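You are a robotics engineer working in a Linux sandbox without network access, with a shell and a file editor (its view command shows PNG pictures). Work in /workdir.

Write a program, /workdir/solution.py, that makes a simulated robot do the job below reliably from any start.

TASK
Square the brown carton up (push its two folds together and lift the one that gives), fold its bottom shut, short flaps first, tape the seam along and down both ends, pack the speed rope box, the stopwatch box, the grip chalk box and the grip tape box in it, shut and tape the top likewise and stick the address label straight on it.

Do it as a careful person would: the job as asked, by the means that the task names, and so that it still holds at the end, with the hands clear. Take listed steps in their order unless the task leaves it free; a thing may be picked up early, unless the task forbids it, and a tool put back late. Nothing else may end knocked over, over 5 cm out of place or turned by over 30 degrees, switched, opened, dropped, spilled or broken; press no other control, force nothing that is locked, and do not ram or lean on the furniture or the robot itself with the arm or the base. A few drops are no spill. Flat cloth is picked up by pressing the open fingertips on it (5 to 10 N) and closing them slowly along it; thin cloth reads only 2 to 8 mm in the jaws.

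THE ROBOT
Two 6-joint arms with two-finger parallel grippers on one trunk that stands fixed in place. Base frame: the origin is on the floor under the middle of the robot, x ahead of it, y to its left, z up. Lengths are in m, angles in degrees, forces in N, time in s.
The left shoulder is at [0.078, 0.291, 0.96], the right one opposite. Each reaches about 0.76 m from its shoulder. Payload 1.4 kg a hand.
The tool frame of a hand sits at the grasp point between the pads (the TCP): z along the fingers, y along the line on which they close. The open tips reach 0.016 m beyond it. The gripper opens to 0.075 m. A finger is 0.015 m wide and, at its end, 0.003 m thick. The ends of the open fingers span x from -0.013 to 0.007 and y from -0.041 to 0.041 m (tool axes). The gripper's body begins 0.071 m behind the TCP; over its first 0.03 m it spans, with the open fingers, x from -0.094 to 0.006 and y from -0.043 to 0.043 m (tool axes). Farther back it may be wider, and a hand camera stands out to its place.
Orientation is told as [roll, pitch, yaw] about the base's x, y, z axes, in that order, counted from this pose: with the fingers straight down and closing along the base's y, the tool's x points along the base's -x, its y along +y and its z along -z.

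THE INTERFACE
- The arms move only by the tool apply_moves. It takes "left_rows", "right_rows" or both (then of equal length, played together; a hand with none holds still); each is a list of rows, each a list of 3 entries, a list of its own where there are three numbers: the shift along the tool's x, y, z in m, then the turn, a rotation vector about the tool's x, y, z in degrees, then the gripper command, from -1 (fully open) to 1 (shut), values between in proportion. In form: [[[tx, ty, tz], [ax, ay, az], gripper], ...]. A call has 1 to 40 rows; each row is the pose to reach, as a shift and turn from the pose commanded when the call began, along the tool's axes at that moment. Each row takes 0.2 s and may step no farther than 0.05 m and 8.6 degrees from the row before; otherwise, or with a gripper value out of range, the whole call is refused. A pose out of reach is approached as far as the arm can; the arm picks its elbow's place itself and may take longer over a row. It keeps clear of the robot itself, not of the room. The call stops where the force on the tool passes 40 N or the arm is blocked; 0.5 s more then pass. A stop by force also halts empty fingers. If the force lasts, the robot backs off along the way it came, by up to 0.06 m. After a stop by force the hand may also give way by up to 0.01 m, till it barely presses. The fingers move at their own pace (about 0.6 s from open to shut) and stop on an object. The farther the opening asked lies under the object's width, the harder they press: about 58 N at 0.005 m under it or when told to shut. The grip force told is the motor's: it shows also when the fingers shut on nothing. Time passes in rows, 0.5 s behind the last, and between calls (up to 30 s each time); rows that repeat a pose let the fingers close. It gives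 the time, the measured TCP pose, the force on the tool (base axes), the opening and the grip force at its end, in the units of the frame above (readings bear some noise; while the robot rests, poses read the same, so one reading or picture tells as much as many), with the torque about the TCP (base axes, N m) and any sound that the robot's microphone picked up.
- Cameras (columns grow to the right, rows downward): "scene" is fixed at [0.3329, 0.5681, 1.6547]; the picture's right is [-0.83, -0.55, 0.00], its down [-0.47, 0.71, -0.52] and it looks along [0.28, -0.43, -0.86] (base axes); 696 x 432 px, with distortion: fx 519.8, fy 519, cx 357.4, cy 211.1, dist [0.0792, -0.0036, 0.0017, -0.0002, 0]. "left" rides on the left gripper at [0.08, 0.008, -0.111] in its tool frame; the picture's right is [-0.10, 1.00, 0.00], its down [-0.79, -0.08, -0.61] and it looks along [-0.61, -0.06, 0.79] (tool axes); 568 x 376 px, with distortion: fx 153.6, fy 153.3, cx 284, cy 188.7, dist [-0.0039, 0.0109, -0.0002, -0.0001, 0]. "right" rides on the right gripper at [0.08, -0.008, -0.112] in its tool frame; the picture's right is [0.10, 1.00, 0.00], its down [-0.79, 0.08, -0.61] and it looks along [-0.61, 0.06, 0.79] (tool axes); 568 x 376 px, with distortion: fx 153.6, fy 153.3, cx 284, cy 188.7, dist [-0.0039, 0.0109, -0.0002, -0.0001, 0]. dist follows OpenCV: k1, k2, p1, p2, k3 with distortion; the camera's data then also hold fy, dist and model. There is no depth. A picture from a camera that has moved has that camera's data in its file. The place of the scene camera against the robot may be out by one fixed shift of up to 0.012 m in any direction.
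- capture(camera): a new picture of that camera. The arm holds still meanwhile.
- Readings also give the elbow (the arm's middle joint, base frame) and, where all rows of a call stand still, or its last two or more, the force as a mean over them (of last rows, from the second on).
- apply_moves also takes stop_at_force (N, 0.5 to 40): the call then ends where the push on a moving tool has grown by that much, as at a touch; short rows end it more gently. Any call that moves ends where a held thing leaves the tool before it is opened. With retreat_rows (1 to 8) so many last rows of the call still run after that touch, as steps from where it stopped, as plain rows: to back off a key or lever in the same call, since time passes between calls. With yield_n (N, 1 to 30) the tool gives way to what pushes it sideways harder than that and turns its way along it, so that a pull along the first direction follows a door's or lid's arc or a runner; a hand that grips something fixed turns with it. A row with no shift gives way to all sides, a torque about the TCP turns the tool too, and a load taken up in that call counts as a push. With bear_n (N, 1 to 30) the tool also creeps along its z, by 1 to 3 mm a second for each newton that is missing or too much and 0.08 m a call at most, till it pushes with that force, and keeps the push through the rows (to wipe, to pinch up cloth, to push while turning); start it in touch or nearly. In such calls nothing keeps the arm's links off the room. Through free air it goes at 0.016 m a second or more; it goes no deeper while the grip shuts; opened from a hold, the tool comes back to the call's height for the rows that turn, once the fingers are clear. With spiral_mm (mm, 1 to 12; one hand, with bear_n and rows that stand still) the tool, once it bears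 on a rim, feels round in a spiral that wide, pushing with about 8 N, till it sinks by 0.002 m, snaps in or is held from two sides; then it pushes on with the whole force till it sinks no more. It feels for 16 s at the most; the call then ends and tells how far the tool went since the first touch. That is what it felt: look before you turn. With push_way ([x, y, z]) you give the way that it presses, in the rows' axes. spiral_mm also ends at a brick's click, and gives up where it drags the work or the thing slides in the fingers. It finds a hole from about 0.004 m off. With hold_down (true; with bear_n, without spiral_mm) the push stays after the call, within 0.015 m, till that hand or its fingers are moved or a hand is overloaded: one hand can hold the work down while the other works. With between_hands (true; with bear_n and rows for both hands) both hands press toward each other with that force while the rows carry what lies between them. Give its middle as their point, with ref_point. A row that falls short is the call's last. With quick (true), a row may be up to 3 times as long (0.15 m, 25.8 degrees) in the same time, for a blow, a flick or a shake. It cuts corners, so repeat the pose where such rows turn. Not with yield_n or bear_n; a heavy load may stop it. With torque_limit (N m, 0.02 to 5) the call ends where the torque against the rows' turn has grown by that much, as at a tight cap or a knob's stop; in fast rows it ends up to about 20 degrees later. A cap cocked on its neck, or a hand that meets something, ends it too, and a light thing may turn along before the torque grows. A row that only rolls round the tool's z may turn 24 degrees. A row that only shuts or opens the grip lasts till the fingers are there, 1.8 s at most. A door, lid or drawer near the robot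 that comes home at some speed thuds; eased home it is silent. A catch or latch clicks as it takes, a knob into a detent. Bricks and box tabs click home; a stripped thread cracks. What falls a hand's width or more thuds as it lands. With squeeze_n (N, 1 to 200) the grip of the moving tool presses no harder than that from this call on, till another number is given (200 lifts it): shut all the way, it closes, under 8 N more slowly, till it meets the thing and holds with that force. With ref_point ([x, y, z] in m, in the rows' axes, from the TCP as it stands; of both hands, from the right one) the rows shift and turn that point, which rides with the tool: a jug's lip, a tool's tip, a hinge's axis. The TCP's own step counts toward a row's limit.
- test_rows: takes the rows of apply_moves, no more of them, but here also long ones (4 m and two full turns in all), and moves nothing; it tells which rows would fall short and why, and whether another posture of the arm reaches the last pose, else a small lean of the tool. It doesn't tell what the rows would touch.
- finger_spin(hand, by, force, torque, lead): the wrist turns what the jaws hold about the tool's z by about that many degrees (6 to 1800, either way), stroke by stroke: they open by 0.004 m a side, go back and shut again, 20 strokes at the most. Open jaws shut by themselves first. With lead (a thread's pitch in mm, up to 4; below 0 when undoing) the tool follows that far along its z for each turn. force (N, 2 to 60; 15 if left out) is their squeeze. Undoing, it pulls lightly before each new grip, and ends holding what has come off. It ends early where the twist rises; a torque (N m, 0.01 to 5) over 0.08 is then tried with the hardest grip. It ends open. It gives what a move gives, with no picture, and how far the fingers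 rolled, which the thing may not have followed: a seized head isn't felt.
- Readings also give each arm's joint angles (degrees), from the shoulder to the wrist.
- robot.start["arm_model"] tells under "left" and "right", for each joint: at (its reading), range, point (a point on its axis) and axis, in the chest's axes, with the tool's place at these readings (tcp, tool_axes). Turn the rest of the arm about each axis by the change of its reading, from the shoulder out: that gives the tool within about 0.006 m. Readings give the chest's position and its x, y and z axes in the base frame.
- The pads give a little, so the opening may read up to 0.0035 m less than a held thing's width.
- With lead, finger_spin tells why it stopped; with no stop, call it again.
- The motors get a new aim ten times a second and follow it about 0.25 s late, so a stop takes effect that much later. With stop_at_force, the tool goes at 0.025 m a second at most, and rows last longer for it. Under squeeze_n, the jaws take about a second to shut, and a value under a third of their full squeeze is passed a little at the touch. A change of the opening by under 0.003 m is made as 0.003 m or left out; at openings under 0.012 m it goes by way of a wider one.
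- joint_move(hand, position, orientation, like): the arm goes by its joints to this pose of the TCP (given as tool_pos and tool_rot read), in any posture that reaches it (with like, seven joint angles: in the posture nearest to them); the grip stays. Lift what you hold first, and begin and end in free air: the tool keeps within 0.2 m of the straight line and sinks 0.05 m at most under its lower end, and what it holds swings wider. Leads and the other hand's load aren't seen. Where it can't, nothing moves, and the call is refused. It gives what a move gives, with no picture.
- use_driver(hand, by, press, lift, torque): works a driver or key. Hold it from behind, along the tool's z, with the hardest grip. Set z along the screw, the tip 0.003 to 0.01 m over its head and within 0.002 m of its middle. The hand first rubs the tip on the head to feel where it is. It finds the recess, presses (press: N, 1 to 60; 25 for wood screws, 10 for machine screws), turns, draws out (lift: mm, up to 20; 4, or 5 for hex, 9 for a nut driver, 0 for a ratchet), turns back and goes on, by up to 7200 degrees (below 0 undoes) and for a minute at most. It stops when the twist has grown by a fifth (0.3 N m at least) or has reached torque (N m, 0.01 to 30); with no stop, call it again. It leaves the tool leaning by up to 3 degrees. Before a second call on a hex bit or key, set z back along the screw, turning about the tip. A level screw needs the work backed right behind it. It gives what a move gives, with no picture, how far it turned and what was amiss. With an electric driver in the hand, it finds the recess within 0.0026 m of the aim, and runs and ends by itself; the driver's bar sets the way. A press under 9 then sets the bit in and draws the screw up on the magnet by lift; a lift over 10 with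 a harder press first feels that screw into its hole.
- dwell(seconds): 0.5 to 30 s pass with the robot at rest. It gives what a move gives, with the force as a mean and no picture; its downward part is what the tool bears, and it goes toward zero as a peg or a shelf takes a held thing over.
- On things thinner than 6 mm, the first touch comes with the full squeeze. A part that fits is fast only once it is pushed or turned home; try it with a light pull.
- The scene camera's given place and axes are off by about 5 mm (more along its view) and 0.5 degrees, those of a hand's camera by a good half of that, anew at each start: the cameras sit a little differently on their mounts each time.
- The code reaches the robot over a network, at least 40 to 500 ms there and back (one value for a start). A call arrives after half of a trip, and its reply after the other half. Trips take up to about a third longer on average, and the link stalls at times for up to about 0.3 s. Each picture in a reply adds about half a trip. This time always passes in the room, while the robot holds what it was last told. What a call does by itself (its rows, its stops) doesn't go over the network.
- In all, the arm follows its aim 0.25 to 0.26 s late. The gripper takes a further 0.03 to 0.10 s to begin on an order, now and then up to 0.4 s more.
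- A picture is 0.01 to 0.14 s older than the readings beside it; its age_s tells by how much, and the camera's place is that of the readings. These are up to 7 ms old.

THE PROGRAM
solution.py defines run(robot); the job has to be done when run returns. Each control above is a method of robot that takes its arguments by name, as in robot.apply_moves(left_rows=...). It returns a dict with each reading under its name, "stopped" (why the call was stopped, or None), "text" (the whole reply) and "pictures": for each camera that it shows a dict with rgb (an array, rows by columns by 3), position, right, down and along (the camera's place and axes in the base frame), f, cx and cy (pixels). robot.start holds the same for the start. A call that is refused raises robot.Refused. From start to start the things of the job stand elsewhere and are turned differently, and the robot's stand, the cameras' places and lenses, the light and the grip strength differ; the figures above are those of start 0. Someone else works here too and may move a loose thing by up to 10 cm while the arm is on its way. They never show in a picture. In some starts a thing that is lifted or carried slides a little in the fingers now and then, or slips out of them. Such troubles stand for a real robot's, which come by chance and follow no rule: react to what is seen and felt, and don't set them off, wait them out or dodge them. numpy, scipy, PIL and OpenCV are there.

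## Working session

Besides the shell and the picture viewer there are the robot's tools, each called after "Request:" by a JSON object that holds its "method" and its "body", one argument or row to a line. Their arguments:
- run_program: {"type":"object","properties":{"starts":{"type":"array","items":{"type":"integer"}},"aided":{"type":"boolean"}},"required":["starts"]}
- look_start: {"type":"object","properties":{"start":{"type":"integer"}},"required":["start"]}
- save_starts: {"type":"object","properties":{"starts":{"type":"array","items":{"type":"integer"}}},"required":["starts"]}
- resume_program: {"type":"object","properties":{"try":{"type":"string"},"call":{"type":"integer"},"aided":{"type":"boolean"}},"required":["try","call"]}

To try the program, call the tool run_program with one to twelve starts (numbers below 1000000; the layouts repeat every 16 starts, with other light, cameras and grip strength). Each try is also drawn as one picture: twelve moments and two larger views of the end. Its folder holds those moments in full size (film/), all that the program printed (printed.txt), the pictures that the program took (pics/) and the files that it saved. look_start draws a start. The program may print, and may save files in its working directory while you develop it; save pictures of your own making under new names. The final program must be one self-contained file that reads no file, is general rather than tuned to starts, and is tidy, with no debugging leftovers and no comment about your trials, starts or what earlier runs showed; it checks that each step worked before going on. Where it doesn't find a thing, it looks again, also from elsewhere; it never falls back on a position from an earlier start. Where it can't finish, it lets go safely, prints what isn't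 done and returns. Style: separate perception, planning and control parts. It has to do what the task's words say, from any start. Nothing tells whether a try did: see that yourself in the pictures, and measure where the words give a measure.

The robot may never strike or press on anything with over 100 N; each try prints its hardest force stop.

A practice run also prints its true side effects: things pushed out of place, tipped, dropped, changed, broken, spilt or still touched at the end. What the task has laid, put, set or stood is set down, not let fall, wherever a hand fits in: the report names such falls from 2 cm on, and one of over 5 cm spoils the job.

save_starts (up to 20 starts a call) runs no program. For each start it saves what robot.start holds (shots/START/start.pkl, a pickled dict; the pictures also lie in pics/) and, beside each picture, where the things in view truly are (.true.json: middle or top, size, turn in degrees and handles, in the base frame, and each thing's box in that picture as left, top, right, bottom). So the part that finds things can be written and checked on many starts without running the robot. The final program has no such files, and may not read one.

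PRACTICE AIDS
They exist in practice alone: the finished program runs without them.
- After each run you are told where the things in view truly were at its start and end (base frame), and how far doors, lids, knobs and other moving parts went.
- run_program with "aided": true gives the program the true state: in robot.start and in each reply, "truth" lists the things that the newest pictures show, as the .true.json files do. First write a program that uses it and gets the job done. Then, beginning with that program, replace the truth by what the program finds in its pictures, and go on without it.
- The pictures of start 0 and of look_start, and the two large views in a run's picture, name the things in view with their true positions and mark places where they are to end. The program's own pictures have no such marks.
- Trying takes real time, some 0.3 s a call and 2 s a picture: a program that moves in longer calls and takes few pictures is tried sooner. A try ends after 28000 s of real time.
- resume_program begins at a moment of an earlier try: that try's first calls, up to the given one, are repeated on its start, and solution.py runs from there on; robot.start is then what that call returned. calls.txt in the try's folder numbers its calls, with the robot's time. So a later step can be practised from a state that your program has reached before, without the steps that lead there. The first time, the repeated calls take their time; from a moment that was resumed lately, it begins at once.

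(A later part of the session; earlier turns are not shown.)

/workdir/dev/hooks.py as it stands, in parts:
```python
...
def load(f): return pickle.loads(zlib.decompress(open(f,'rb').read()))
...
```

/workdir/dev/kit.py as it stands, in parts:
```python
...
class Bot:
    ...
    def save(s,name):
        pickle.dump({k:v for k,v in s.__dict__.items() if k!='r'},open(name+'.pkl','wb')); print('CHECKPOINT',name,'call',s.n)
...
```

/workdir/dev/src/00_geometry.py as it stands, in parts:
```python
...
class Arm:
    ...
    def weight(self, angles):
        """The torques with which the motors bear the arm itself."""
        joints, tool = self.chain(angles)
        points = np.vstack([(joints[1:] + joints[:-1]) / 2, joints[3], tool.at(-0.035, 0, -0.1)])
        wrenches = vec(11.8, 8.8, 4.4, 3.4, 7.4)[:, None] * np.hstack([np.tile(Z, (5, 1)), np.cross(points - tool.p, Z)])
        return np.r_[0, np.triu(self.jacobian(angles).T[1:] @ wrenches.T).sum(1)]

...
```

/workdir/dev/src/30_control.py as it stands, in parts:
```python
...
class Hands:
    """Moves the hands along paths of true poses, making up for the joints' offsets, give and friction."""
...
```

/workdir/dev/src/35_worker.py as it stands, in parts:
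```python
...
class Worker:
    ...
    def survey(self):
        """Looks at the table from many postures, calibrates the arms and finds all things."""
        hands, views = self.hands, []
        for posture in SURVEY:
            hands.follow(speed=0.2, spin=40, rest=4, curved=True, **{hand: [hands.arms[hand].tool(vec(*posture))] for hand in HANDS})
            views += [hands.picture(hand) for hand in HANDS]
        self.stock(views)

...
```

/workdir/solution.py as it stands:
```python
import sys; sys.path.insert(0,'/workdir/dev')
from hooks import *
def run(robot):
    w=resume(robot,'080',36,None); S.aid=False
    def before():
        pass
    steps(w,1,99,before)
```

```bash
cd /workdir; cat runs/081_start3/trace.txt | cut -c1-200; cut -c1-170 runs/081_start3/moves.txt | head -60
```

```text
36 52s square_up
 36 52s push_folds_together
    ~40 carton 2v (0.471,-0.096,0.729) y-101 zz0.0 sh4 up[0 0 0 0] sup0.50 ERR -2,1,1 y0.1 t1 sh0 up[0 0 0 0] 0.3s 
    ~56 carton 2v NOT FOUND 0.9s true (0.466,-0.121,0.728) y-101 zz-0.0 sh3 up[0 0 0 -0]
    ~58 carton 2v NOT FOUND 0.8s true (0.466,-0.121,0.728) y-101 zz-0.0 sh3 up[0 0 0 -0]
    ~60 carton 2v NOT FOUND 0.9s true (0.466,-0.121,0.728) y-101 zz-0.0 sh3 up[0 0 0 -0]
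    ~64 carton 4v NOT FOUND 1.6s true (0.466,-0.121,0.728) y-101 zz-0.0 sh3 up[0 0 0 -0]
  64 FAILED in push_folds_together: the carton is nowhere to be seen
   PRINT While trying to square the carton up: the carton is nowhere to be seen
 64 118s recover
    ~70 carton 2v (0.465,-0.121,0.728) y-101 zz0.0 sh3 up[0 0 0 0] sup0.59 ERR -1,-1,-1 y-0.1 t1 sh-1 up[0 0 0 0] 0.9s 
 70 128s push_folds_together
    ~74 carton 2v (0.466,-0.120,0.728) y-101 zz0.0 sh3 up[0 0 0 0] sup0.52 ERR -0,0,-1 y-0.1 t1 sh-1 up[0 0 0 0] 0.4s 
    ~90 carton 2v (0.478,-0.060,0.799) y-100 zz0.0 sh83 up[0 0 0 0] sup0.43 ERR -3,2,-1 y0.2 t0 sh0 up[0 0 0 -0] 0.6s 
 90 180s stand_on_its_head
  94 FAILED in stand_on_its_head: the fingers did not get hold of the flap
   PRINT While trying to square the carton up: the fingers did not get hold of the flap
 94 198s recover
    ~102 carton 2v (0.506,-0.067,0.799) y-97 zz0.0 sh81 up[0 0 0 0] sup0.41 ERR -1,-0,-1 y-0.2 t0 sh-1 up[0 1 0 -0] 0.7s 
 102 214s stand_on_its_head
  106 FAILED in stand_on_its_head: the fingers did not get hold of the flap
   PRINT While trying to square the carton up: the fingers did not get hold of the flap
 106 228s recover
    ~113 carton 2v (0.526,-0.077,0.799) y-95 zz0.0 sh80 up[0 0 0 0] sup0.38 ERR -3,-2,-1 y-0.2 t0 sh1 up[0 0 0 -1] 0.7s 
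 113 242s stand_on_its_head
  117 FAILED in stand_on_its_head: the fingers did not get hold of the flap
   PRINT While trying to square the carton up: the fingers did not get hold of the flap
 117 259s recover
    ~124 carton 2v (0.554,-0.085,0.798) y-93 zz0.0 sh78 up[0 0 0 0] sup0.44 ERR -2,-3,-0 y-0.2 t0 sh1 up[0 0 0 -1] 0.7s 
 124 272s stand_on_its_head
    ~133 carton 2v (0.462,-0.056,0.846) y-92 zz1.0 sh75 up[0 0 0 0] sup0.34 ERR 1,-3,0 y-1.0 t0 sh3 up[0 -2 0 -1] 0.8s 
133 302s fold_bottom
 133 302s crease_short_flap left
    ~151 carton 2v NOT FOUND 0.7s true (0.466,-0.104,0.846) y-92 zz1.0 sh111 up[-0 2 2 1]
    ~153 carton 2v NOT FOUND 0.8s true (0.466,-0.104,0.846) y-92 zz1.0 sh111 up[-0 2 2 1]
    ~155 carton 2v (0.468,-0.060,0.846) y-91 zz1.0 sh75 up[0 0 1 0] sup0.31 ERR 1,43,0 y0.6 t0 sh-36 up[0 -2 -1 -1] 1.0s 
 155 332s crease_short_flap left
    ~173 carton 2v NOT FOUND 0.7s true (0.470,-0.111,0.846) y-92 zz1.0 sh116 up[-0 2 2 1]
    ~175 carton 2v NOT FOUND 0.7s true (0.463,-0.083,0.846) y-92 zz1.0 sh95 up[-0 3 2 1]
    ~177 carton 2v NOT FOUND 0.8s true (0.464,-0.083,0.846) y-92 zz1.0 sh95 up[-0 3 2 1]
    ~180 carton 4v NOT FOUND 1.6s true (0.464,-0.083,0.846) y-92 zz1.0 sh95 up[-0 3 2 1]
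  180 FAILED in crease_short_flap: the carton is nowhere to be seen
   PRINT While trying to fold a short flap: the carton is nowhere to be seen
 180 374s recover
    ~187 carton 2v NOT FOUND 0.7s true (0.453,-0.087,0.846) y-90 zz1.0 sh86 up[-0 1 2 1]
    ~190 carton 2v NOT FOUND 0.7s true (0.453,-0.087,0.846) y-90 zz1.0 sh86 up[-0 1 2 1]
    ~193 carton 2v NOT FOUND 0.6s true (0.453,-0.087,0.846) y-90 zz1.0 sh86 up[-0 1 2 1]
    ~197 carton 4v NOT FOUND 1.4s true (0.453,-0.087,0.846) y-90 zz1.0 sh86 up[-0 1 2 1]
  197 FAILED in recover: the carton is nowhere to be seen
 197 FAILED in fold_bottom: the carton is nowhere to be seen
   PRINT STOPPED the carton is nowhere to be seen
37 56s push_folds_together:123 l lag[3 4 8] F[0 2 2] w0.0 | [0.482, -0.024, 0.724] y-102 t0 bbf=0 bw=178 fbf=0 lbf=0 lw=2
38 60s push_folds_together:123 r lag[ 1 -1  5] F[ 0 -1  2] w0.0 | [0.482, -0.024, 0.724] y-102 t0 bw=178 fbf=0 lbf=0 lw=2 rbf=-0 rw=2
41 64s push_folds_together:126 l lag[5 3 3] F[0 1 1] w0.0 r lag[ 3 -1  3] F[0 0 0] w0.0 | [0.482, -0.024, 0.724] y-102 t0 bbf=0 bw=178 fbf=0 lbf=0 lw=2 rbf=-0 rw=2
42 65s push_folds_together:127 l lag[ 3 -1  3] F[0 0 0] w0.0 r lag[ 1 -1  3] F[0 0 1] w0.0 | [0.482, -0.024, 0.724] y-102 t0 bbf=0 bw=178 fbf=0 lbf=0 lw=2 rbf=-0 rw=2
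43 66s push_folds_together:127 l lag[ 2 -1  3] F[0 0 0] w0.0 r lag[ 2 -1  4] F[ 0 -1  2] w0.0 | [0.482, -0.024, 0.724] y-102 t0 bbf=0 bw=178 fbf=0 lbf=0 lw=2 rbf=-0 rw=2
44 68s push_folds_together:127 l lag[ 2 -1  3] F[0 0 0] w0.0 r lag[ 2 -1  4] F[0 0 1] w0.0 | [0.482, -0.024, 0.724] y-102 t0 bbf=0 bw=178 fbf=0 lbf=0 lw=2 rbf=-0 rw=2
45 70s push_folds_together:128 l lag[  3 -10  -1] F[ 1 -4 -5] w0.0 r lag[-2  3 -6] F[ 0  1 -1] w0.0 | [0.482, -0.024, 0.724] y-102 t0 bbf=0 bw=178 lbf=0 lw=2 rbf=-0 rw=2
46 74s push_folds_together:129 l lag[ 58 102 -50] F[1 4 0] w0.0 r lag[  -7 -114  -51] F[ 0 -4  0] w0.0 | [0.475, -0.048, 0.724] y-101 t0 bbf=0 bw=178 fbf=-0 lbf=0 lw=2 rb
47 83s push_folds_together:130 l lag[ 5 20 -9] F[-1 -1 -1] w0.0 r lag[ 1 -8 10] F[0 0 1] w0.0 | [0.475, -0.048, 0.724] y-101 t0 bbf=0 bw=178 fbf=-0 lbf=0 lw=2 rw=2
48 85s push_folds_together:130 l lag[ 6 17 -7] F[ 0 -1 -1] w0.0 r lag[ -3 -33  10] F[0 0 1] w0.0 | [0.475, -0.048, 0.724] y-101 t0 bbf=0 bw=178 fbf=-0 lbf=0 lw=2 rw=2
49 87s push_folds_together:131 r lag[  3 -11   8] F[0 0 0] w0.0 | [0.475, -0.048, 0.724] y-101 t0 bbf=0 bw=178 fbf=-0 lbf=0 lw=2 rw=2
50 91s push_folds_together:132 l lag[-2 -4 -1] F[-1 -1 -1] w0.0 | [0.475, -0.048, 0.724] y-101 t0 bbf=0 bw=178 fbf=-0 lbf=0 lw=2 rw=2
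51 95s push_folds_together:133 r lag[ 7 -9 13] F[0 0 1] w0.0 | [0.475, -0.048, 0.724] y-101 t0 bbf=0 bw=178 fbf=-0 lbf=0 lw=2 rw=2
52 100s push_folds_together:134 r lag[0 1 0] F[0 0 0] w0.0 | [0.475, -0.048, 0.724] y-101 t0 bbf=0 bw=178 fbf=-0 lbf=0 lw=2 rbf=0 rw=2
53 102s push_folds_together:135 r lag[1 1 0] F[0 0 1] w0.0 | [0.475, -0.048, 0.724] y-101 t0 bbf=0 bw=178 fbf=-0 lw=2 rbf=0 rw=2
54 106s push_folds_together:136 l lag[0 4 1] F[0 1 1] w0.0 | [0.475, -0.048, 0.724] y-101 t0 bbf=0 bw=178 fbf=-0 lbf=0 lw=2 rbf=0 rw=2
61 115s push_folds_together:136 l lag[-5 -3 -1] F[-1 -1  0] w0.0 | [0.475, -0.048, 0.724] y-101 t0 bbf=0 bw=178 fbf=-0 lbf=0 lw=2
63 118s push_folds_together:136 r lag[4 3 6] F[0 0 1] w0.0 | [0.475, -0.048, 0.724] y-101 t0 bbf=0 bw=178 fbf=-0 lbf=0 lw=2
65 122s square_up:172 l lag[-4 -3  0] F[-1 -1  0] w0.0 | [0.475, -0.048, 0.724] y-101 t0 bbf=0 bw=178 fbf=-0 lw=2 rbf=0 rw=2
66 123s square_up:172 r lag[4 3 6] F[0 0 1] w0.0 | [0.475, -0.048, 0.724] y-101 t0 bbf=0 bw=178 fbf=-0 lw=2 rbf=0 rw=2
67 126s square_up:172 r lag[2 2 2] F[0 0 0] w0.0 | [0.475, -0.048, 0.724] y-101 t0 bbf=0 bw=178 fbf=-0 lw=2 rbf=0 rw=2
68 128s square_up:172 l lag[-1  1 -3] F[0 0 0] w0.0 | [0.475, -0.048, 0.724] y-101 t0 bbf=0 bw=178 fbf=-0 lw=2 rbf=0 rw=2
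71 132s push_folds_together:123 l lag[ 2 -3  6] F[0 0 0] w0.0 | [0.475, -0.048, 0.724] y-101 t0 bbf=0 bw=178 fbf=-0 lbf=0 lw=2 rbf=0 rw=2
72 135s push_folds_together:123 r lag[ 2  2 -1] F[ 1  1 -2] w0.0 | [0.475, -0.048, 0.724] y-101 t0 bw=178 fbf=-0 lbf=0 lw=2 rbf=0 rw=2
75 138s push_folds_together:126 l lag[ 4 -2  4] F[0 0 0] w0.0 r lag[3 0 3] F[0 0 2] w0.0 | [0.475, -0.048, 0.724] y-101 t0 bbf=0 bw=178 fbf=-0 lbf=0 lw=2 rbf=0 rw=2
76 140s push_folds_together:127 l lag[ 1 -1  5] F[0 0 0] w0.0 r lag[ 3 -1  3] F[0 0 2] w0.0 | [0.475, -0.048, 0.724] y-101 t0 bbf=0 bw=178 fbf=-0 lbf=0 lw=2 rbf=0 rw=2
77 141s push_folds_together:127 l lag[ 1 -1  5] F[0 0 0] w0.0 r lag[3 0 3] F[0 0 2] w0.0 | [0.475, -0.048, 0.724] y-101 t0 bbf=0 bw=178 fbf=-0 lbf=0 lw=2 rbf=0 rw=2
78 142s push_folds_together:127 l lag[1 0 4] F[0 0 0] w0.0 r lag[3 0 3] F[0 0 2] w0.0 | [0.475, -0.048, 0.724] y-101 t0 bbf=0 bw=178 fbf=-0 lbf=0 lw=2 rbf=0 rw=2
79 145s push_folds_together:128 l lag[  4 -10  -1] F[ 1 -3 -4] w0.0 r lag[-3  0 -4] F[ 0  0 -3] w0.0 | [0.475, -0.048, 0.724] y-101 t0 bbf=0 bw=178 fbf=-0 lbf=0 lw=2 rbf=
80 149s push_folds_together:129 l lag[ 1  5 -4] F[ -4 -20   1] w0.0 r lag[-5  1 -5] F[ 4 21 -2] w0.0 | [0.477, -0.047, 0.726] y-101 t1 bbf=0 bw=177 fbf=0 lbf=0 lw=3 rbf=0
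81 158s push_folds_together:130 l lag[-2 -3 -1] F[-1 -6 -1] w0.0 r lag[-6  2 -3] F[ 1  2 -5] w0.0 | [0.479, -0.043, 0.726] y-101 t1 bbf=0 bw=92 fbf=0 lbf=0 lw=88 rbf=0 rw
82 160s push_folds_together:130 l lag[-1 -2  0] F[-1 -5 -1] w0.0 r lag[-12 -29  -2] F[ 0  1 -4] w0.0 | [0.479, -0.043, 0.726] y-101 t1 bbf=0 bw=80 fbf=0 lbf=0 lw=100 rbf=
83 162s push_folds_together:131 r lag[-6 -9 -7] F[ 0  0 -5] w0.0 | [0.479, -0.043, 0.726] y-100 t1 bbf=0 bw=78 fbf=0 lbf=0 lw=102 rbf=0 rw=102
84 166s push_folds_together:132 l lag[-1 -2 -1] F[ 0 -1 -1] w0.0 | [0.478, -0.043, 0.724] y-100 t0 bbf=0 bw=78 fbf=0 lbf=0 lw=102 rbf=0 rw=102
85 170s push_folds_together:133 r lag[ -4 -20   0] F[ 0 -1 -2] w0.0 | [0.478, -0.043, 0.724] y-100 t0 bbf=0 bw=45 fbf=0 lbf=0 lw=135 rbf=0 rw=135
86 175s push_folds_together:134 r lag[-6 -1  0] F[-1  0  0] w0.0 | [0.476, -0.054, 0.724] y-100 t0 bbf=0 bw=87 fbf=0 lbf=0 lw=93 rbf=0 rw=93
87 177s push_folds_together:135 r lag[-1  0  0] F[0 0 0] w0.0 | [0.476, -0.054, 0.724] y-101 t0 bbf=0 bw=97 fbf=0 lbf=0 lw=83 rbf=0 rw=83
88 180s push_folds_together:136 l lag[ 4  3 -1] F[0 1 2] w0.0 | [0.476, -0.054, 0.724] y-101 t0 bbf=0 bw=97 fbf=0 lbf=0 lw=83 rbf=0 rw=83
91 186s stand_on_its_head:154 l lag[ 3 -2 -1] F[ 0  0 -1] w0.0 | [0.476, -0.054, 0.724] y-101 t0 bbf=0 bw=97 fbf=0 lw=83 rbf=0 rw=83
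92 191s stand_on_its_head:155 r lag[-1  0  0] F[-1 -1  1] w75.0 | [0.476, -0.054, 0.724] y-101 t0 bbf=0 bw=97 fbf=0 lbf=0 lw=83 rbf=0 rw=83
93 194s stand_on_its_head:156 r lag[4 5 8] F[1 1 0] w29.7 | [0.492, -0.057, 0.731] y-99 t4 bbf=-1 bw=97 fbf=0 lbf=0 lw=83 rbf=0 rw=83
94 198s stand_on_its_head:157 r lag[3 5 7] F[1 1 0] w0.0 | [0.504, -0.059, 0.724] y-98 t0 bbf=-1 bw=98 fbf=0 lbf=0 lw=82 rbf=0 rw=82
95 199s square_up:172 l lag[ 4 -1  0] F[0 0 0] w0.0 | [0.504, -0.059, 0.724] y-98 t0 bbf=-1 bw=98 fbf=0 lbf=0 lw=82 rbf=0 rw=82
96 200s square_up:172 r lag[3 5 7] F[1 1 0] w0.0 | [0.504, -0.059, 0.724] y-98 t0 bbf=-1 bw=98 fbf=0 lbf=0 lw=82 rbf=0 rw=82
97 202s square_up:172 r lag[3 3 3] F[ 2  2 -1] w0.0 | [0.504, -0.059, 0.724] y-98 t0 bbf=-1 bw=98 fbf=0 lbf=0 lw=82 rbf=0 rw=82
98 206s square_up:172 l lag[2 2 2] F[0 2 2] w0.0 | [0.504, -0.059, 0.724] y-98 t0 bbf=-1 bw=98 fbf=0 lbf=0 lw=82 rbf=0 rw=82
100 210s square_up:172 l lag[ 3 -3  0] F[0 0 0] w0.0 | [0.504, -0.059, 0.724] y-98 t0 bbf=-1 bw=98 fbf=0 lbf=0 lw=82 rbf=0 rw=82
101 214s square_up:172 r lag[2 1 4] F[0 0 1] w0.0 | [0.504, -0.059, 0.724] y-98 t0 bbf=-1 bw=98 fbf=0 lbf=0 lw=82 rbf=0 rw=82
103 217s stand_on_its_head:154 l lag[ 4 -3 -1] F[ 1  0 -1] w0.0 | [0.504, -0.059, 0.724] y-98 t0 bbf=-1 bw=98 fbf=0 lbf=0 lw=82 rbf=0 rw=82
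104 221s stand_on_its_head:155 r lag[ 0  0 -3] F[ 4  3 -3] w75.0 | [0.504, -0.059, 0.724] y-98 t0 bbf=1 bw=102 fbf=1 lbf=0 lw=78 rbf=0 rw=78
105 223s stand_on_its_head:156 r lag[5 4 7] F[ 2  1 -1] w57.3 | [0.506, -0.059, 0.73] y-97 t3 bbf=-0 bw=102 fbf=1 lbf=0 lw=78 rbf=0 rw=78
106 228s stand_on_its_head:157 r lag[5 4 7] F[ 2  1 -1] w0.0 | [0.525, -0.061, 0.724] y-95 t0 bbf=-0 bw=102 fbf=1 lbf=0 lw=78 rbf=0 rw=78
107 230s square_up:172 l lag[ 3 -3 -3] F[ 1  0 -2] w0.0 | [0.525, -0.061, 0.724] y-95 t0 bbf=-0 bw=102 fbf=1 lbf=0 lw=78 rbf=0 rw=78
108 231s square_up:172 r lag[4 4 7] F[ 3  2 -1] w0.0 | [0.525, -0.061, 0.724] y-95 t0 bbf=-0 bw=102 fbf=1 lbf=0 lw=78 rbf=0 rw=78
109 233s square_up:172 r lag[3 1 3] F[ 1  1 -1] w0.0 | [0.525, -0.061, 0.724] y-95 t0 bbf=-0 bw=102 fbf=1 lbf=0 lw=78 rbf=0 rw=78
110 237s square_up:172 l lag[3 4 4] F[0 2 2] w0.0 | [0.525, -0.061, 0.724] y-95 t0 bbf=-0 bw=102 fbf=1 lbf=0 lw=78 rbf=0 rw=78
112 242s square_up:172 r lag[3 3 4] F[0 0 1] w0.0 | [0.525, -0.061, 0.724] y-95 t0 bbf=-0 bw=102 fbf=1 lbf=0 lw=78 rbf=0 rw=78
114 247s stand_on_its_head:154 l lag[1 0 0] F[0 0 0] w0.0 | [0.525, -0.061, 0.724] y-95 t0 bbf=-0 bw=102 fbf=1 lbf=0 lw=78 rbf=0 rw=78
115 251s stand_on_its_head:155 r lag[ 0  0 -1] F[ 2  1 -2] w75.0 | [0.522, -0.062, 0.724] y-96 t0 bbf=1 bw=103 fbf=1 lbf=0 lw=77 rbf=0 rw=77
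116 254s stand_on_its_head:156 r lag[6 4 7] F[ 3  2 -2] w51.3 | [0.53, -0.064, 0.729] y-95 t3 bbf=-0 bw=103 fbf=1 lbf=0 lw=77 rbf=0 rw=77
```

View /workdir/runs/081_start3/film.png

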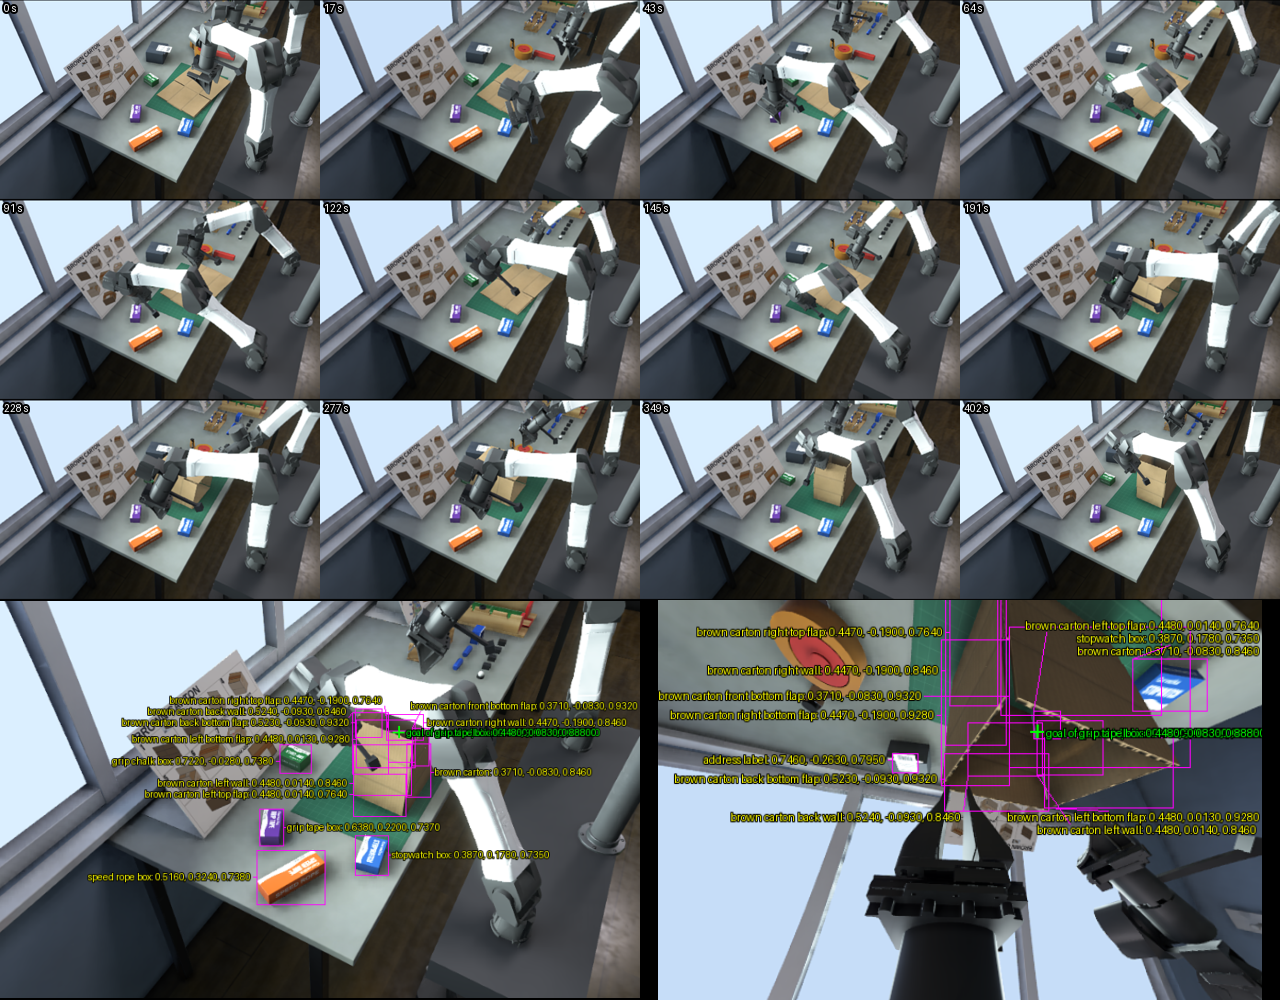

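```bash
cd /workdir; cut -c1-170 runs/081_start3/moves.txt | sed -n '67,84p'; cat runs/033_start9/solution.py; sed -n '/def play/,/def send/p' dev/src_old/30*.py | head -50
```

```text
125 277s stand_on_its_head:154 l lag[ 2 -1  2] F[0 0 1] w0.0 | [0.551, -0.066, 0.724] y-93 t0 bbf=-0 bw=104 fbf=1 lbf=0 lw=76 rbf=0 rw=76
126 281s stand_on_its_head:155 r lag[ 0 -1 -3] F[-1  0  0] w75.0 | [0.546, -0.064, 0.724] y-95 t0 bbf=1 bw=107 fbf=1 lbf=0 lw=73 rbf=0 rw=73
127 284s stand_on_its_head:156 r lag[4 3 6] F[1 1 0] w54.0 | [0.555, -0.064, 0.73] y-94 t5 bbf=-0 bw=107 fbf=1 lbf=0 lw=73 rbf=0 rw=73
128 289s stand_on_its_head:157 r lag[2 2 2] F[ 2  1 -1] w8.4 | [0.561, -0.065, 0.733] y-93 t8 bbf=-8 bw=106 fbf=1 lbf=0 lw=74 rbf=0 rw=74
129 297s stand_on_its_head:159 r lag[ -7   0 -21] F[ 0  1 -6] w2.7 | [0.383, -0.029, 0.846] y-91 t90 bbf=2 bw=108 fbf=1 lbf=0 lw=72 rbf=-0 rw=72
130 298s stand_on_its_head:161 r lag[ -7  -1 -21] F[ 1  2 -7] w2.7 | [0.383, -0.029, 0.846] y-91 t90 bbf=2 bw=108 fbf=1 lbf=0 lw=72 rbf=-0 rw=72
131 302s stand_on_its_head:162 l lag[ 3 -1  8] F[0 1 2] w0.0 | [0.383, -0.029, 0.846] y-91 t90 bbf=2 bw=108 fbf=1 lbf=0 lw=72 rbf=-0 rw=72
134 307s crease_short_flap:217 l lag[-1 -1  3] F[ 0 -1  0] w0.0 | [0.383, -0.029, 0.846] y-91 t90 bbf=2 bw=108 fbf=1 lbf=0 lw=72 rbf=-0 rw=72
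135 309s crease_short_flap:218 l lag[0 2 3] F[0 0 0] w0.0 | [0.383, -0.029, 0.846] y-91 t90 bbf=2 bw=108 fbf=1 lbf=0 lw=72 rbf=-0 rw=72
136 310s crease_short_flap:221 l lag[-1 -1  4] F[0 0 0] w0.0 r lag[ -7  -1 -21] F[ 1  2 -7] w2.7 | [0.383, -0.029, 0.846] y-91 t90 bbf=2 bw=108 fbf=1 lbf=3 lw=72 rbf=-0 r
137 312s crease_short_flap:221 l lag[2 4 3] F[ 0 -1  0] w0.0 r lag[ -7  -2 -21] F[ 1  4 -6] w3.0 | [0.375, -0.071, 0.846] y-91 t90 bbf=2 bw=92 fbf=1 lbf=8 lw=88 rbf=-0 rw
138 313s crease_short_flap:221 l lag[12  2 11] F[ 0 -3 -1] w0.0 r lag[ -9  -3 -22] F[ 1  5 -6] w3.0 | [0.377, -0.095, 0.846] y-91 t90 bbf=1 bw=83 fbf=1 lbf=10 lw=97 rbf=-
139 315s crease_short_flap:221 l lag[12 -8 14] F[ 1 -4  0] w0.0 r lag[ -9  -2 -21] F[ 1  4 -6] w3.3 | [0.378, -0.104, 0.846] y-91 t90 bbf=1 bw=80 fbf=1 lbf=10 lw=100 rbf=
140 317s crease_short_flap:221 l lag[ 17 -12  22] F[ 1 -4  0] w0.0 r lag[-10  -1 -21] F[ 1  4 -6] w3.3 | [0.38, -0.118, 0.846] y-91 t90 bbf=-0 bw=74 fbf=1 lbf=10 lw=106 r
141 319s crease_short_flap:221 l lag[16 -9 22] F[ 1 -2  0] w0.0 r lag[ -9  -2 -21] F[ 1  3 -7] w3.0 | [0.384, -0.128, 0.846] y-91 t90 bbf=1 bw=70 fbf=1 lbf=3 lw=110 rbf=-
142 321s crease_short_flap:221 l lag[  6 -11  17] F[ 0 -1 -3] w0.0 r lag[ -9  -2 -20] F[ 0  2 -7] w3.0 | [0.384, -0.128, 0.846] y-91 t90 bbf=1 bw=70 fbf=1 lbf=3 lw=110 rb
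143 322s crease_short_flap:221 l lag[  4 -15   2] F[ 1 -2 -7] w0.0 r lag[-10   1 -21] F[ 0  1 -8] w3.0 | [0.385, -0.129, 0.846] y-91 t90 bbf=1 bw=69 fbf=1 lbf=3 lw=111 rb
144 324s crease_short_flap:221 l lag[ -3 -14  -8] F[ 1 -1 -8] w0.0 r lag[-12   1 -21] F[-1  0 -8] w3.3 | [0.39, -0.139, 0.846] y-92 t90 bbf=1 bw=65 fbf=1 lbf=3 lw=115 rbf
import sys; sys.path.insert(0,'/workdir/dev')
from dk import *
from an13 import tool,onedge
def run(robot):
    H=resume(robot,'025',38); a=79.6; h='right'
    C=Pose(TR['C']['centre'],rz(TR['C']['yaw'])); C.p[2]=0.722
    T0=Pose(C.at(0.146*cosd(a),0,0.002+0.146*sind(a)-0.073),C.R)
    g=lambda T,bend,depth=0.055: tool(T,bend,0.0,30,1,depth)
    P=g(T0,45); back=-C.R[:,1]
    H.move(h,Way(P+0.04*back+0.06*Z-0.12*Y,OPEN),P+0.04*back-0.015*Z,curved=True); H.move(h,P-0.015*Z,speed=0.06); H.look(h); carton()
    H.move(h,Way(P,grip_for(0.03)),speed=0.04); H.set_grip(h,SHUT,20); show(H,h); H.look(h); carton(); H.look('left')
    H.load[h]=(0.7,A(0,0,0))
    e0=T0.at(0,0.123,0); e0[2]=0.722; yaw=-90; e1=A(0.45-0.075,-0.06,0.722)
    def T(phi,t,lift): return onedge(e0+t*(e1-e0)+lift*Z,C.yaw+t*(yaw-C.yaw),phi)
    for phi,t,lift,bend,f in ((20,0.3,0,30,0),(33,0.7,0.005,15,0),(33,1,0.005,10,0),(35,1,0,10,1),(50,1,0,0,2),(65,1,0,0,2),(80,1,0,0,1)):
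        H.move(h,Way(g(T(phi,t,lift),bend),push=-f*Z),speed=0.08,rest=2); H.look('scene'); print(phi,T(phi,t,lift).at(0,0,-0.073),end=''); carton()
    show(H,h); H.load[h]=None
    H.move(h,*[Way(grip=grip_for(w),push=FREE) for w in (0.015,0.03,0.045,0.06,0.075)],rest=2); H.look('scene'); carton()
    H.move(h,g(T(84,1,0),0,0.11),speed=0.06); H.look(h); H.look('left'); H.look('scene'); carton()
    def play(self, tracks, rest=1, **options):
        """Plays tracks of (joints, grip, wrench), one entry a row, for one hand or both together."""
        rows = {}
        for hand, track in tracks.items():
            arm, lead, trim = self.arms[hand], self.lead[hand], self.trim[hand]
            last = self.aim[hand] + self.strain(hand, self.aim[hand], self.push[hand])
            rows[hand] = []
            for q, grip, wrench in track + track[-1:] * rest:
                strained = q + self.strain(hand, q, wrench)
                friction = self.FRICTION + self.LOAD_FRICTION * abs(arm.weight(q) / self.STIFFNESS + strained - q)
                lead = np.clip(lead + 6 * (strained - last), -friction, friction)
                trim = trim * np.exp(-abs(strained - last) / 12)
                rows[hand].append((arm.nominal(np.clip(strained + lead + trim, arm.LOW + 0.3, arm.HIGH - 0.3)), grip))
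                last = strained
            self.aim[hand], self.lead[hand], self.trim[hand], self.push[hand] = q, lead, trim, wrench
        steps, last = [], {hand: self.sent[hand] for hand in tracks}
        for row in zip(*rows.values()):
            gaps = np.array([last[hand].gap(pose) for hand, (pose, _) in zip(tracks, row)])
            parts = int((gaps / (0.048, 8.3)).max()) + 1
            steps += [{hand: (last[hand].blend(pose, k / parts), grip) for hand, (pose, grip) in zip(tracks, row)}
                      for k in range(1, parts + 1)]
            last = {hand: pose for hand, (pose, _) in zip(tracks, row)}
        for begin in range(0, len(steps), 40):
            arguments = {}
            for hand in tracks:
                back = self.sent[hand].inverse()
                moves = [(back @ step[hand][0], step[hand][1]) for step in steps[begin:begin + 40]]
                arguments[hand + "_rows"] = [[move.p.tolist(), rotvec(move.R).tolist(), float(grip)] for move, grip in moves]
                self.sent[hand], self.grip[hand] = steps[begin:begin + 40][-1][hand]
            reply = self.call("apply_moves", **arguments, **options)
            if reply["stopped"] or "out of reach" in reply["text"]:
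                for hand in HANDS:
                    self.resync(hand)
                return False
        return True

    def resync(self, hand):
        """Makes the commanded pose known again after a call that ended early."""
        q, pose = self.joints(hand), self.read_pose(hand)
        try:
            self.call("joint_move", hand=hand, position=pose.p.tolist(), orientation=to_rpy(pose.R).tolist(),
                      like=np.insert(q, 2, 0).tolist())
        except self.robot.Refused:
            pass
        self.sent[hand], self.aim[hand] = pose, q
        self.lead[hand], self.trim[hand], self.push[hand] = np.zeros((3, 6))

    def follow(self, speed=0.12, spin=30.0, rest=1, curved=False, options=None, **paths):
        """Moves through waypoints (poses or Ways), given per hand; both hands keep in step.
```

```bash
cd /workdir; cat dev/an13.py | head -40; sed -n 1,90p dev/fl.py
```

```text
import sys; sys.path.insert(0,'/workdir/dev')
from dk import *
import itertools
arms={h:Arm(h) for h in HANDS}
def tool(T,bend,w0,lam,cam,depth=0.055):
    F=T@Pose((w0,-0.048,0.073),rx(-bend))
    return F@Pose((0,-depth,0),axes((-sind(lam),cosd(lam),0),(cam,0,0)))
def onedge(e,yaw,phi):
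    R=rz(yaw)@rx(-phi); return Pose(e-R@A(0,0.123,-0.075),R)
if __name__=='__main__':
 for x0,y0,yaw in ((0.385,0,-90),(0.366,0,-72),(0.40,-0.02,-109),(0.52,-0.12,-96),(0.435,-0.14,-70)):
  for endyaw,xe in ((-90,0.46),(-60,0.46),(-90,0.5)):
    res=[]
    for h,w0,lam,cam in itertools.product(HANDS,(-0.05,0,0.05),(-40,-20,0,20,40),(1,-1)):
        T0=Pose((x0,y0,0.797),rz(yaw)); e=A(xe,-0.07,0.722)-0.075*rz(endyaw)[:,1]
        ps=[tool(T0,45,w0,lam,cam,0.09)+A(0,0,-0.04),tool(T0,45,w0,lam,cam),tool(onedge(e,endyaw,35),15,w0,lam,cam),tool(onedge(e,endyaw,55),0,w0,lam,cam),tool(onedge(e,endyaw,80),0,w0,lam,cam),tool(onedge(e,endyaw,80),0,w0,lam,cam,0.1)]
        m=[arms[h].margin(p) for p in ps]; res.append((round(min(m)),h,w0,lam,cam,np.round(m).astype(int).tolist()))
    print(x0,y0,yaw,endyaw,xe,sorted(res)[::-1][:2])
from dk import *
SG={'left':-1,'right':1}; OTHER={'left':'right','right':'left'}
def pinch(B,h,side,w0=0.04,lam=45,depth=0.055):
    s=SG[h]; return B@Pose((s*w0,side*0.076,0.048+depth),axes((-s*sind(lam),0,-cosd(lam)),(s,0,0)))
def fold(B,h,th,d=0,r=0.052,out=0):
    s=SG[h]; inw=-s*B.R[:,0]; b=np.interp(th,(0,90,130,150),(52,45,33,20)); n=cosd(th)*inw-sind(th)*Z
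    return tip(B.at(s*0.101,d,0.044)+r*(sind(th)*inw+cosd(th)*Z)-(0.005+out)*n,axes(sind(b)*inw-cosd(b)*Z,-Z-inw)),n
def take(H,B,h,side,**k):
    P=pinch(B,h,side,**k); H.move(h,Way(P+0.06*Z,OPEN,FREE),curved=True); H.move(h,P,speed=0.06,rest=2); H.set_grip(h,SHUT,20); H.move(h,Way(push=-2*Z))
def leave(H,h):
    H.move(h,*[Way(grip=grip_for(w),push=FREE) for w in (0.015,0.03,0.045,0.06)],rest=2); P=H.target(h); H.move(h,Pose(P.p+0.05*Z+A(-0.01,-0.02*SG[h],0),ry(-12)@P.R),speed=0.08)
def crease(H,B,h,seq,see=None):
    o=OTHER[h]; P=H.target(o)
    def ways(th,M,d=0,r=0.052,out=0):
        T,n=fold(B,h,th,d,r,out)
        return {h:[Way(T,SHUT,M/r*n)],o:[Way(P,push=-M/r*(n-n[2]*Z)-2*Z)]}
    th=seq[0][0]
    H.follow(curved=True,**ways(th,0,seq[0][2],0.1 if th<30 else 0.05,0.06)); H.follow(speed=0.06,**ways(th,0,*seq[0][2:],out=0.015))
    for a in seq:
        H.follow(speed=0.04,rest=2,**ways(*a))
        if see and a[0]>=90: H.look(h); state(a[0])
    for th in (110,90,75): H.follow(speed=0.05,**ways(th,0))
    H.follow(**ways(70,0,out=0.06)); H.look(h); state('free')
def longfold(B,h,th,r=0.055,out=0,w=0.0):
    side=-SG[h]; inw=-side*B.R[:,1]; n=cosd(th)*inw-sind(th)*Z
    pitch=np.interp(th,(0,90),(-35,-20) if h=='right' else (-5,-20))
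    R=B.R@rz(90)@from_rpy(SG[h]*45,pitch,0)
    half=0.0075*abs(R[:,0]@n)+0.003*abs(R[:,1]@n)
    return tip(B.at(SG[h]*w,side*0.076,0.048)+r*(sind(th)*inw+cosd(th)*Z)-(0.002+half+out)*n,R),n
def endpinch(B,h,side,th,lam=65,w0=0.08,r=0.055):
    s=SG[h]; F=B@Pose((s*w0,side*0.076,0.048),rx(side*th))
    return F@Pose((0,0,r),axes((-s*sind(lam),0,-cosd(lam)),(0,0,-1)))
def presser(B,z=0.0):
    return tip(B.at(0,-0.018,0.046+z),B.R@rz(90)@from_rpy(0,-25,0))
def turn_flap(H,B,h,side,top,see,lam=72):
    G=lambda th,r=0.055: endpinch(B,h,side,th,lam,0.08,r)
    P=G(0); H.move(h,Way(P+0.05*Z+SG[h]*0.03*B.R[:,0],grip_for(0.05),FREE),curved=True); H.move(h,P,speed=0.06,rest=2); H.set_grip(h,SHUT,30)
    yield
    for ths in ((5,10,20),(30,40),(50,60,top)):
        H.move(h,*[Way(G(th),push=-4*Z,at=G(th).local(B.at(SG[h]*0.075,0,0.05))) for th in ths],spin=20,rest=3); see(ths[-1])
    yield
    H.move(h,Way(G(0.58*top),push=FREE),spin=25,rest=2); H.move(h,*[Way(grip=grip_for(w)) for w in (0.012,0.025)],rest=3); see('open')
    H.shift(h,SG[h]*0.055*B.R[:,0]+0.02*Z,speed=0.08); see('left')
    yield
def straddle(B,w,z=0.0,b=40,y=0):
    return tip(B.at(w,y,0.05+z),axes(sind(b)*B.R[:,0]-cosd(b)*Z,-Z))
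GN=Pose(A(-0.058,-0.017,-0.006),from_rpy(0,-30,0)); GR=Pose(A(-0.062,-0.017,-0.006),from_rpy(0,20,180))
def truegun(): g=TR['red tape gun']; return Pose([*g['centre'][:2],0.749],rz(g['yaw']))
def takegun(H,G,grasp):
    h='right'; P=G@grasp
    H.move(h,Way(P@Pose(A(0,0,-0.08)),grip_for(0.06)),curved=True); H.move(h,P,speed=0.06,rest=3); H.set_grip(h,SHUT,200); H.load[h]=(4.5,grasp.local(A(0.02,0,-0.005)))
def putgun(H,G,grasp):
    h='right'; H.move(h,(G+0.04*Z)@grasp,curved=True); H.move(h,(G+0.002*Z)@grasp,speed=0.05,rest=3); H.load[h]=None; H.move(h,G@grasp,rest=2)
    H.set_grip(h,grip_for(0.06)); H.shift(h,0.08*Z)
HOME=A(5,10,85,65,90,0)
def home(H,*hs): H.follow(curved=True,**{h:[Way(H.arms[h].tool(HOME),push=FREE)] for h in hs or HANDS})
class Taper:
    def __init__(s,H,B,heading):
        s.H=H; s.W=Pose(B.at(0,0,0.05),rz(heading)); s.V=[]; s.hold=22
    def step(s,x,z,a,f=(0,0),look=True,y=0,**k):
        H,W=s.H,s.W; F=W.R@A(f[0],0,f[1])
        w=dict(right=[Way(gunpose(W,x,z,a,y)@GR,push=F,at=GR.local(ROLLER))])
        if s.hold: w['left']=[Way(push=-s.hold*Z-0.5*f[0]*W.R[:,0])]
        H.follow(**w,**{'speed':0.04,'rest':3 if look else 0,**k})
        if look: s.see((x,z,a,f))
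    def see(s,tag):
        H,W=s.H,s.W; G=H.pose('right')@GR.inverse(); s.V.append(H.look('left')); s.V.append(H.look('scene')); state(tag); s.V[-1].c=s.V[-2].c=G.at(ROLLER)
        g=TR['red tape gun']; print('     roller by arm',np.round(W.local(G.at(ROLLER))*1e3),'gun true-arm',np.round((g['centre']-G.p)@W.R*1e3),'F',np.round(H.exerted('right')@W.R,1)); others()
    def tile(s,r=70): tile([crop(v,v.c,r) for v in s.V[1::2]+s.V[::2]],'/workdir/v/a.png',len(s.V)//2,130/r)
def sidefold(B,h,th,r=0.055,out=0):
    side=-SG[h]; inw=-side*B.R[:,1]; n=cosd(th)*inw-sind(th)*Z
    R=axes(sind(45)*B.R[:,0]-cosd(45)*Z+0.55*inw,-Z) if h=="left" else axes(sind(40)*inw-cosd(40)*Z-0.2*B.R[:,0],-Z)
    half=0.0075*abs(R[:,0]@n)+0.003*abs(R[:,1]@n)
    return tip(B.at(SG[h]*0.022,side*0.076,0.048)+r*(sind(th)*inw+cosd(th)*Z)-(0.002+half+out)*n,R),n
def astride(B,th,up=0,r=0.052,w=-0.06):
    half=0.076-r*sind(th)+0.002*cosd(th)
    return straddle(B,w,r*cosd(th)+0.003+up),grip_for(2*half)
def holder(W,up=0):
    d=A(cosd(-60),sind(-60),0); return W@tip(A(0.04,-0.052,up),axes(-sind(60)*d-cosd(60)*Z,-Z)@rz(270))
def truebody():
    B,a=body(); return B
def mocked(H): return type(H.robot).__name__=='Mock'
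def endtip(B,h,w,z,lean,fw,spin,out=0):
    s=SG[h]; n=s*B.R[:,0]; R=axes(-n*sind(lean)+cosd(lean)*(sind(fw)*B.R[:,1]-cosd(fw)*Z),-B.R[:,1])@rz(s*spin)
    half=0.0075*abs(R[:,0]@n)+0.003*abs(R[:,1]@n)
    return tip(B.at(s*(0.103+half+out),w,z),R)
def sidetip(B,h,z,el,heading,roll,out=0):
    """closed tip on the long wall (left hand: +y wall), pointing along a base heading"""
    s=SG[h]; n=-s*B.R[:,1]; d=A(cosd(el)*cosd(heading),s*cosd(el)*sind(heading),-sind(el)); R=axes(d,Z)@rz(s*roll)
    half=0.0075*abs(R[:,0]@n)+0.003*abs(R[:,1]@n)
```

```bash
cd /workdir/dev; export OMP_NUM_THREADS=1; cat > c2.py <<'E'
from dk import *
K=Hands.STIFFNESS; F0=Hands.FRICTION
rows=[]
for k in range(16):
    V,arms,T=pickle.load(open(f'/workdir/runs/{"078" if k<8 else "079"}_start{k}/survey.pkl','rb'))
    for hi,h in enumerate(HANDS):
        a=Arm(h); last=None
        for i,p in enumerate(SURVEY):
            p=vec(*p); q=V[2*i+hi].joints
            if last is not None:
                s=np.sign(p-last); w=a.weight(p); f=F0+0.17*abs(w)/K; ok=abs(p-last)>=5
                rows.append([k,hi,*np.where(ok,s,np.nan),*w,*(p+s*f-q)])
            last=p
R=np.array(rows); np.save('/tmp/fr.npy',R)
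for j in range(6):
    print('joint',j,'|w| mean',abs(R[:,8+j]).mean().round(2))
    out=[]
    for k in range(16):
      for hi in (0,1):
        r=R[(R[:,0]==k)&(R[:,1]==hi)]; r=r[~np.isnan(r[:,2+j])]; s,w,d=r[:,2+j],r[:,8+j],r[:,14+j]
        f=F0[j]+0.17*abs(w)/K[j]
        Aa=np.c_[s*f,w/K[j] if j else 0*w]; x=np.linalg.lstsq(Aa,d,rcond=None)[0]; out.append([*x,np.std(d-Aa@x),np.sqrt(np.mean((d-s*f)**2))])
    out=np.array(out); print('  scale',np.round(out[:,0],2)); print('  sag  ',np.round(out[:,1],2)); print('  res',out[:,2].mean().round(2),'now',out[:,3].mean().round(2))
E
python c2.py
```

```text
joint 0 |w| mean 0.0
  scale [0.31 0.43 0.7  0.17 0.56 0.6  0.39 0.41 0.8  0.47 0.8  0.72 0.64 0.56 0.8  0.94 0.56 0.31 0.68 0.7  0.9  0.56 0.64 0.66 0.72 0.74 0.8  0.88 0.6  0.45 0.76 0.58]
  sag   [0. 0. 0. 0. 0. 0. 0. 0. 0. 0. 0. 0. 0. 0. 0. 0. 0. 0. 0. 0. 0. 0. 0. 0. 0. 0. 0. 0. 0. 0. 0. 0.]
  res 0.2 now 0.29
joint 1 |w| mean 7.64
  scale [1.05 0.94 0.99 0.87 0.91 0.86 0.95 0.87 0.75 1.03 0.91 0.95 0.98 0.96 0.91 0.77 1.03 0.99 1.01 0.88 1.03 0.88 0.9  1.02 0.84 1.   1.   1.04 0.9  1.05 0.9  0.96]
  sag   [ 0.02  0.04  0.04  0.02  0.04  0.02 -0.01  0.04  0.05  0.05  0.02  0.05  0.04  0.02  0.03  0.03  0.05  0.02  0.04  0.04  0.01  0.04  0.04  0.02  0.04  0.01  0.05  0.03  0.03  0.06  0.01  0.03]
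  res 0.29 now 0.4
joint 2 |w| mean 4.84
  scale [1.22 1.09 0.85 1.08 1.   1.14 1.24 0.83 0.73 1.2  0.91 1.06 1.15 1.13 1.19 0.75 1.17 1.23 1.08 1.04 1.16 0.75 1.01 1.21 0.75 1.11 0.9  1.23 0.91 1.13 1.08 1.  ]
  sag   [ 0.09  0.01  0.04  0.04 -0.01  0.08  0.1  -0.03 -0.06 -0.    0.02  0.02  0.03  0.08  0.04 -0.01  0.01  0.1   0.04 -0.02  0.09 -0.05 -0.01  0.05  0.02  0.05  0.08  0.1   0.04 -0.01  0.06  0.05]
  res 0.41 now 0.48
joint 3 |w| mean 0.24
  scale [0.71 0.83 0.87 0.97 0.58 0.84 1.03 0.74 0.59 0.67 0.66 0.7  0.92 0.85 0.75 0.7  1.55 0.83 0.96 0.78 0.64 0.8  0.75 0.75 0.87 0.85 0.58 0.82 0.49 0.7  1.04 0.88]
  sag   [ 0.02  0.02  0.09 -0.    0.04 -0.01 -0.07  0.1   0.08  0.11  0.08  0.07  0.02  0.01  0.01  0.06 -0.02  0.    0.01  0.02  0.02  0.03  0.06  0.03 -0.03  0.02 -0.02 -0.09  0.05  0.02 -0.03  0.06]
  res 0.33 now 0.45
joint 4 |w| mean 0.12
  scale [1.04 0.9  0.89 0.76 1.05 1.01 0.9  1.07 0.94 1.04 0.92 0.93 0.91 1.01 0.89 1.33 1.05 1.14 0.85 0.87 1.2  0.95 1.02 1.07 1.04 1.04 1.23 0.92 1.21 0.94 0.84 1.09]
  sag   [ 0.16  0.05  0.16  0.24  0.09  0.2   0.21  0.16  0.16  0.06  0.14  0.14  0.11  0.09  0.14  0.04 -0.03  0.    0.15  0.23  0.07  0.11  0.01  0.09  0.07  0.07  0.02  0.21 -0.    0.02  0.13  0.01]
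  res 0.09 now 0.17
joint 5 |w| mean 0.02
  scale [0.91 0.94 1.   1.12 0.91 1.05 1.17 1.02 0.9  0.9  1.04 0.85 1.11 0.9  1.29 0.81 1.12 1.1  1.06 0.91 1.02 0.9  0.46 1.1  1.11 1.17 1.03 1.13 0.81 1.22 0.87 1.03]
  sag   [ 0.18  0.02  0.05 -0.24 -0.86 -0.71 -0.34  0.41  0.04  0.54  0.27  0.3   0.11 -0.06 -0.29 -0.26  0.2  -0.07  0.28  0.21 -0.32  0.48  0.06 -0.13  1.02  0.54 -0.01 -0.96  0.23  0.54  0.73 -0.04]
  res 0.17 now 0.22
```

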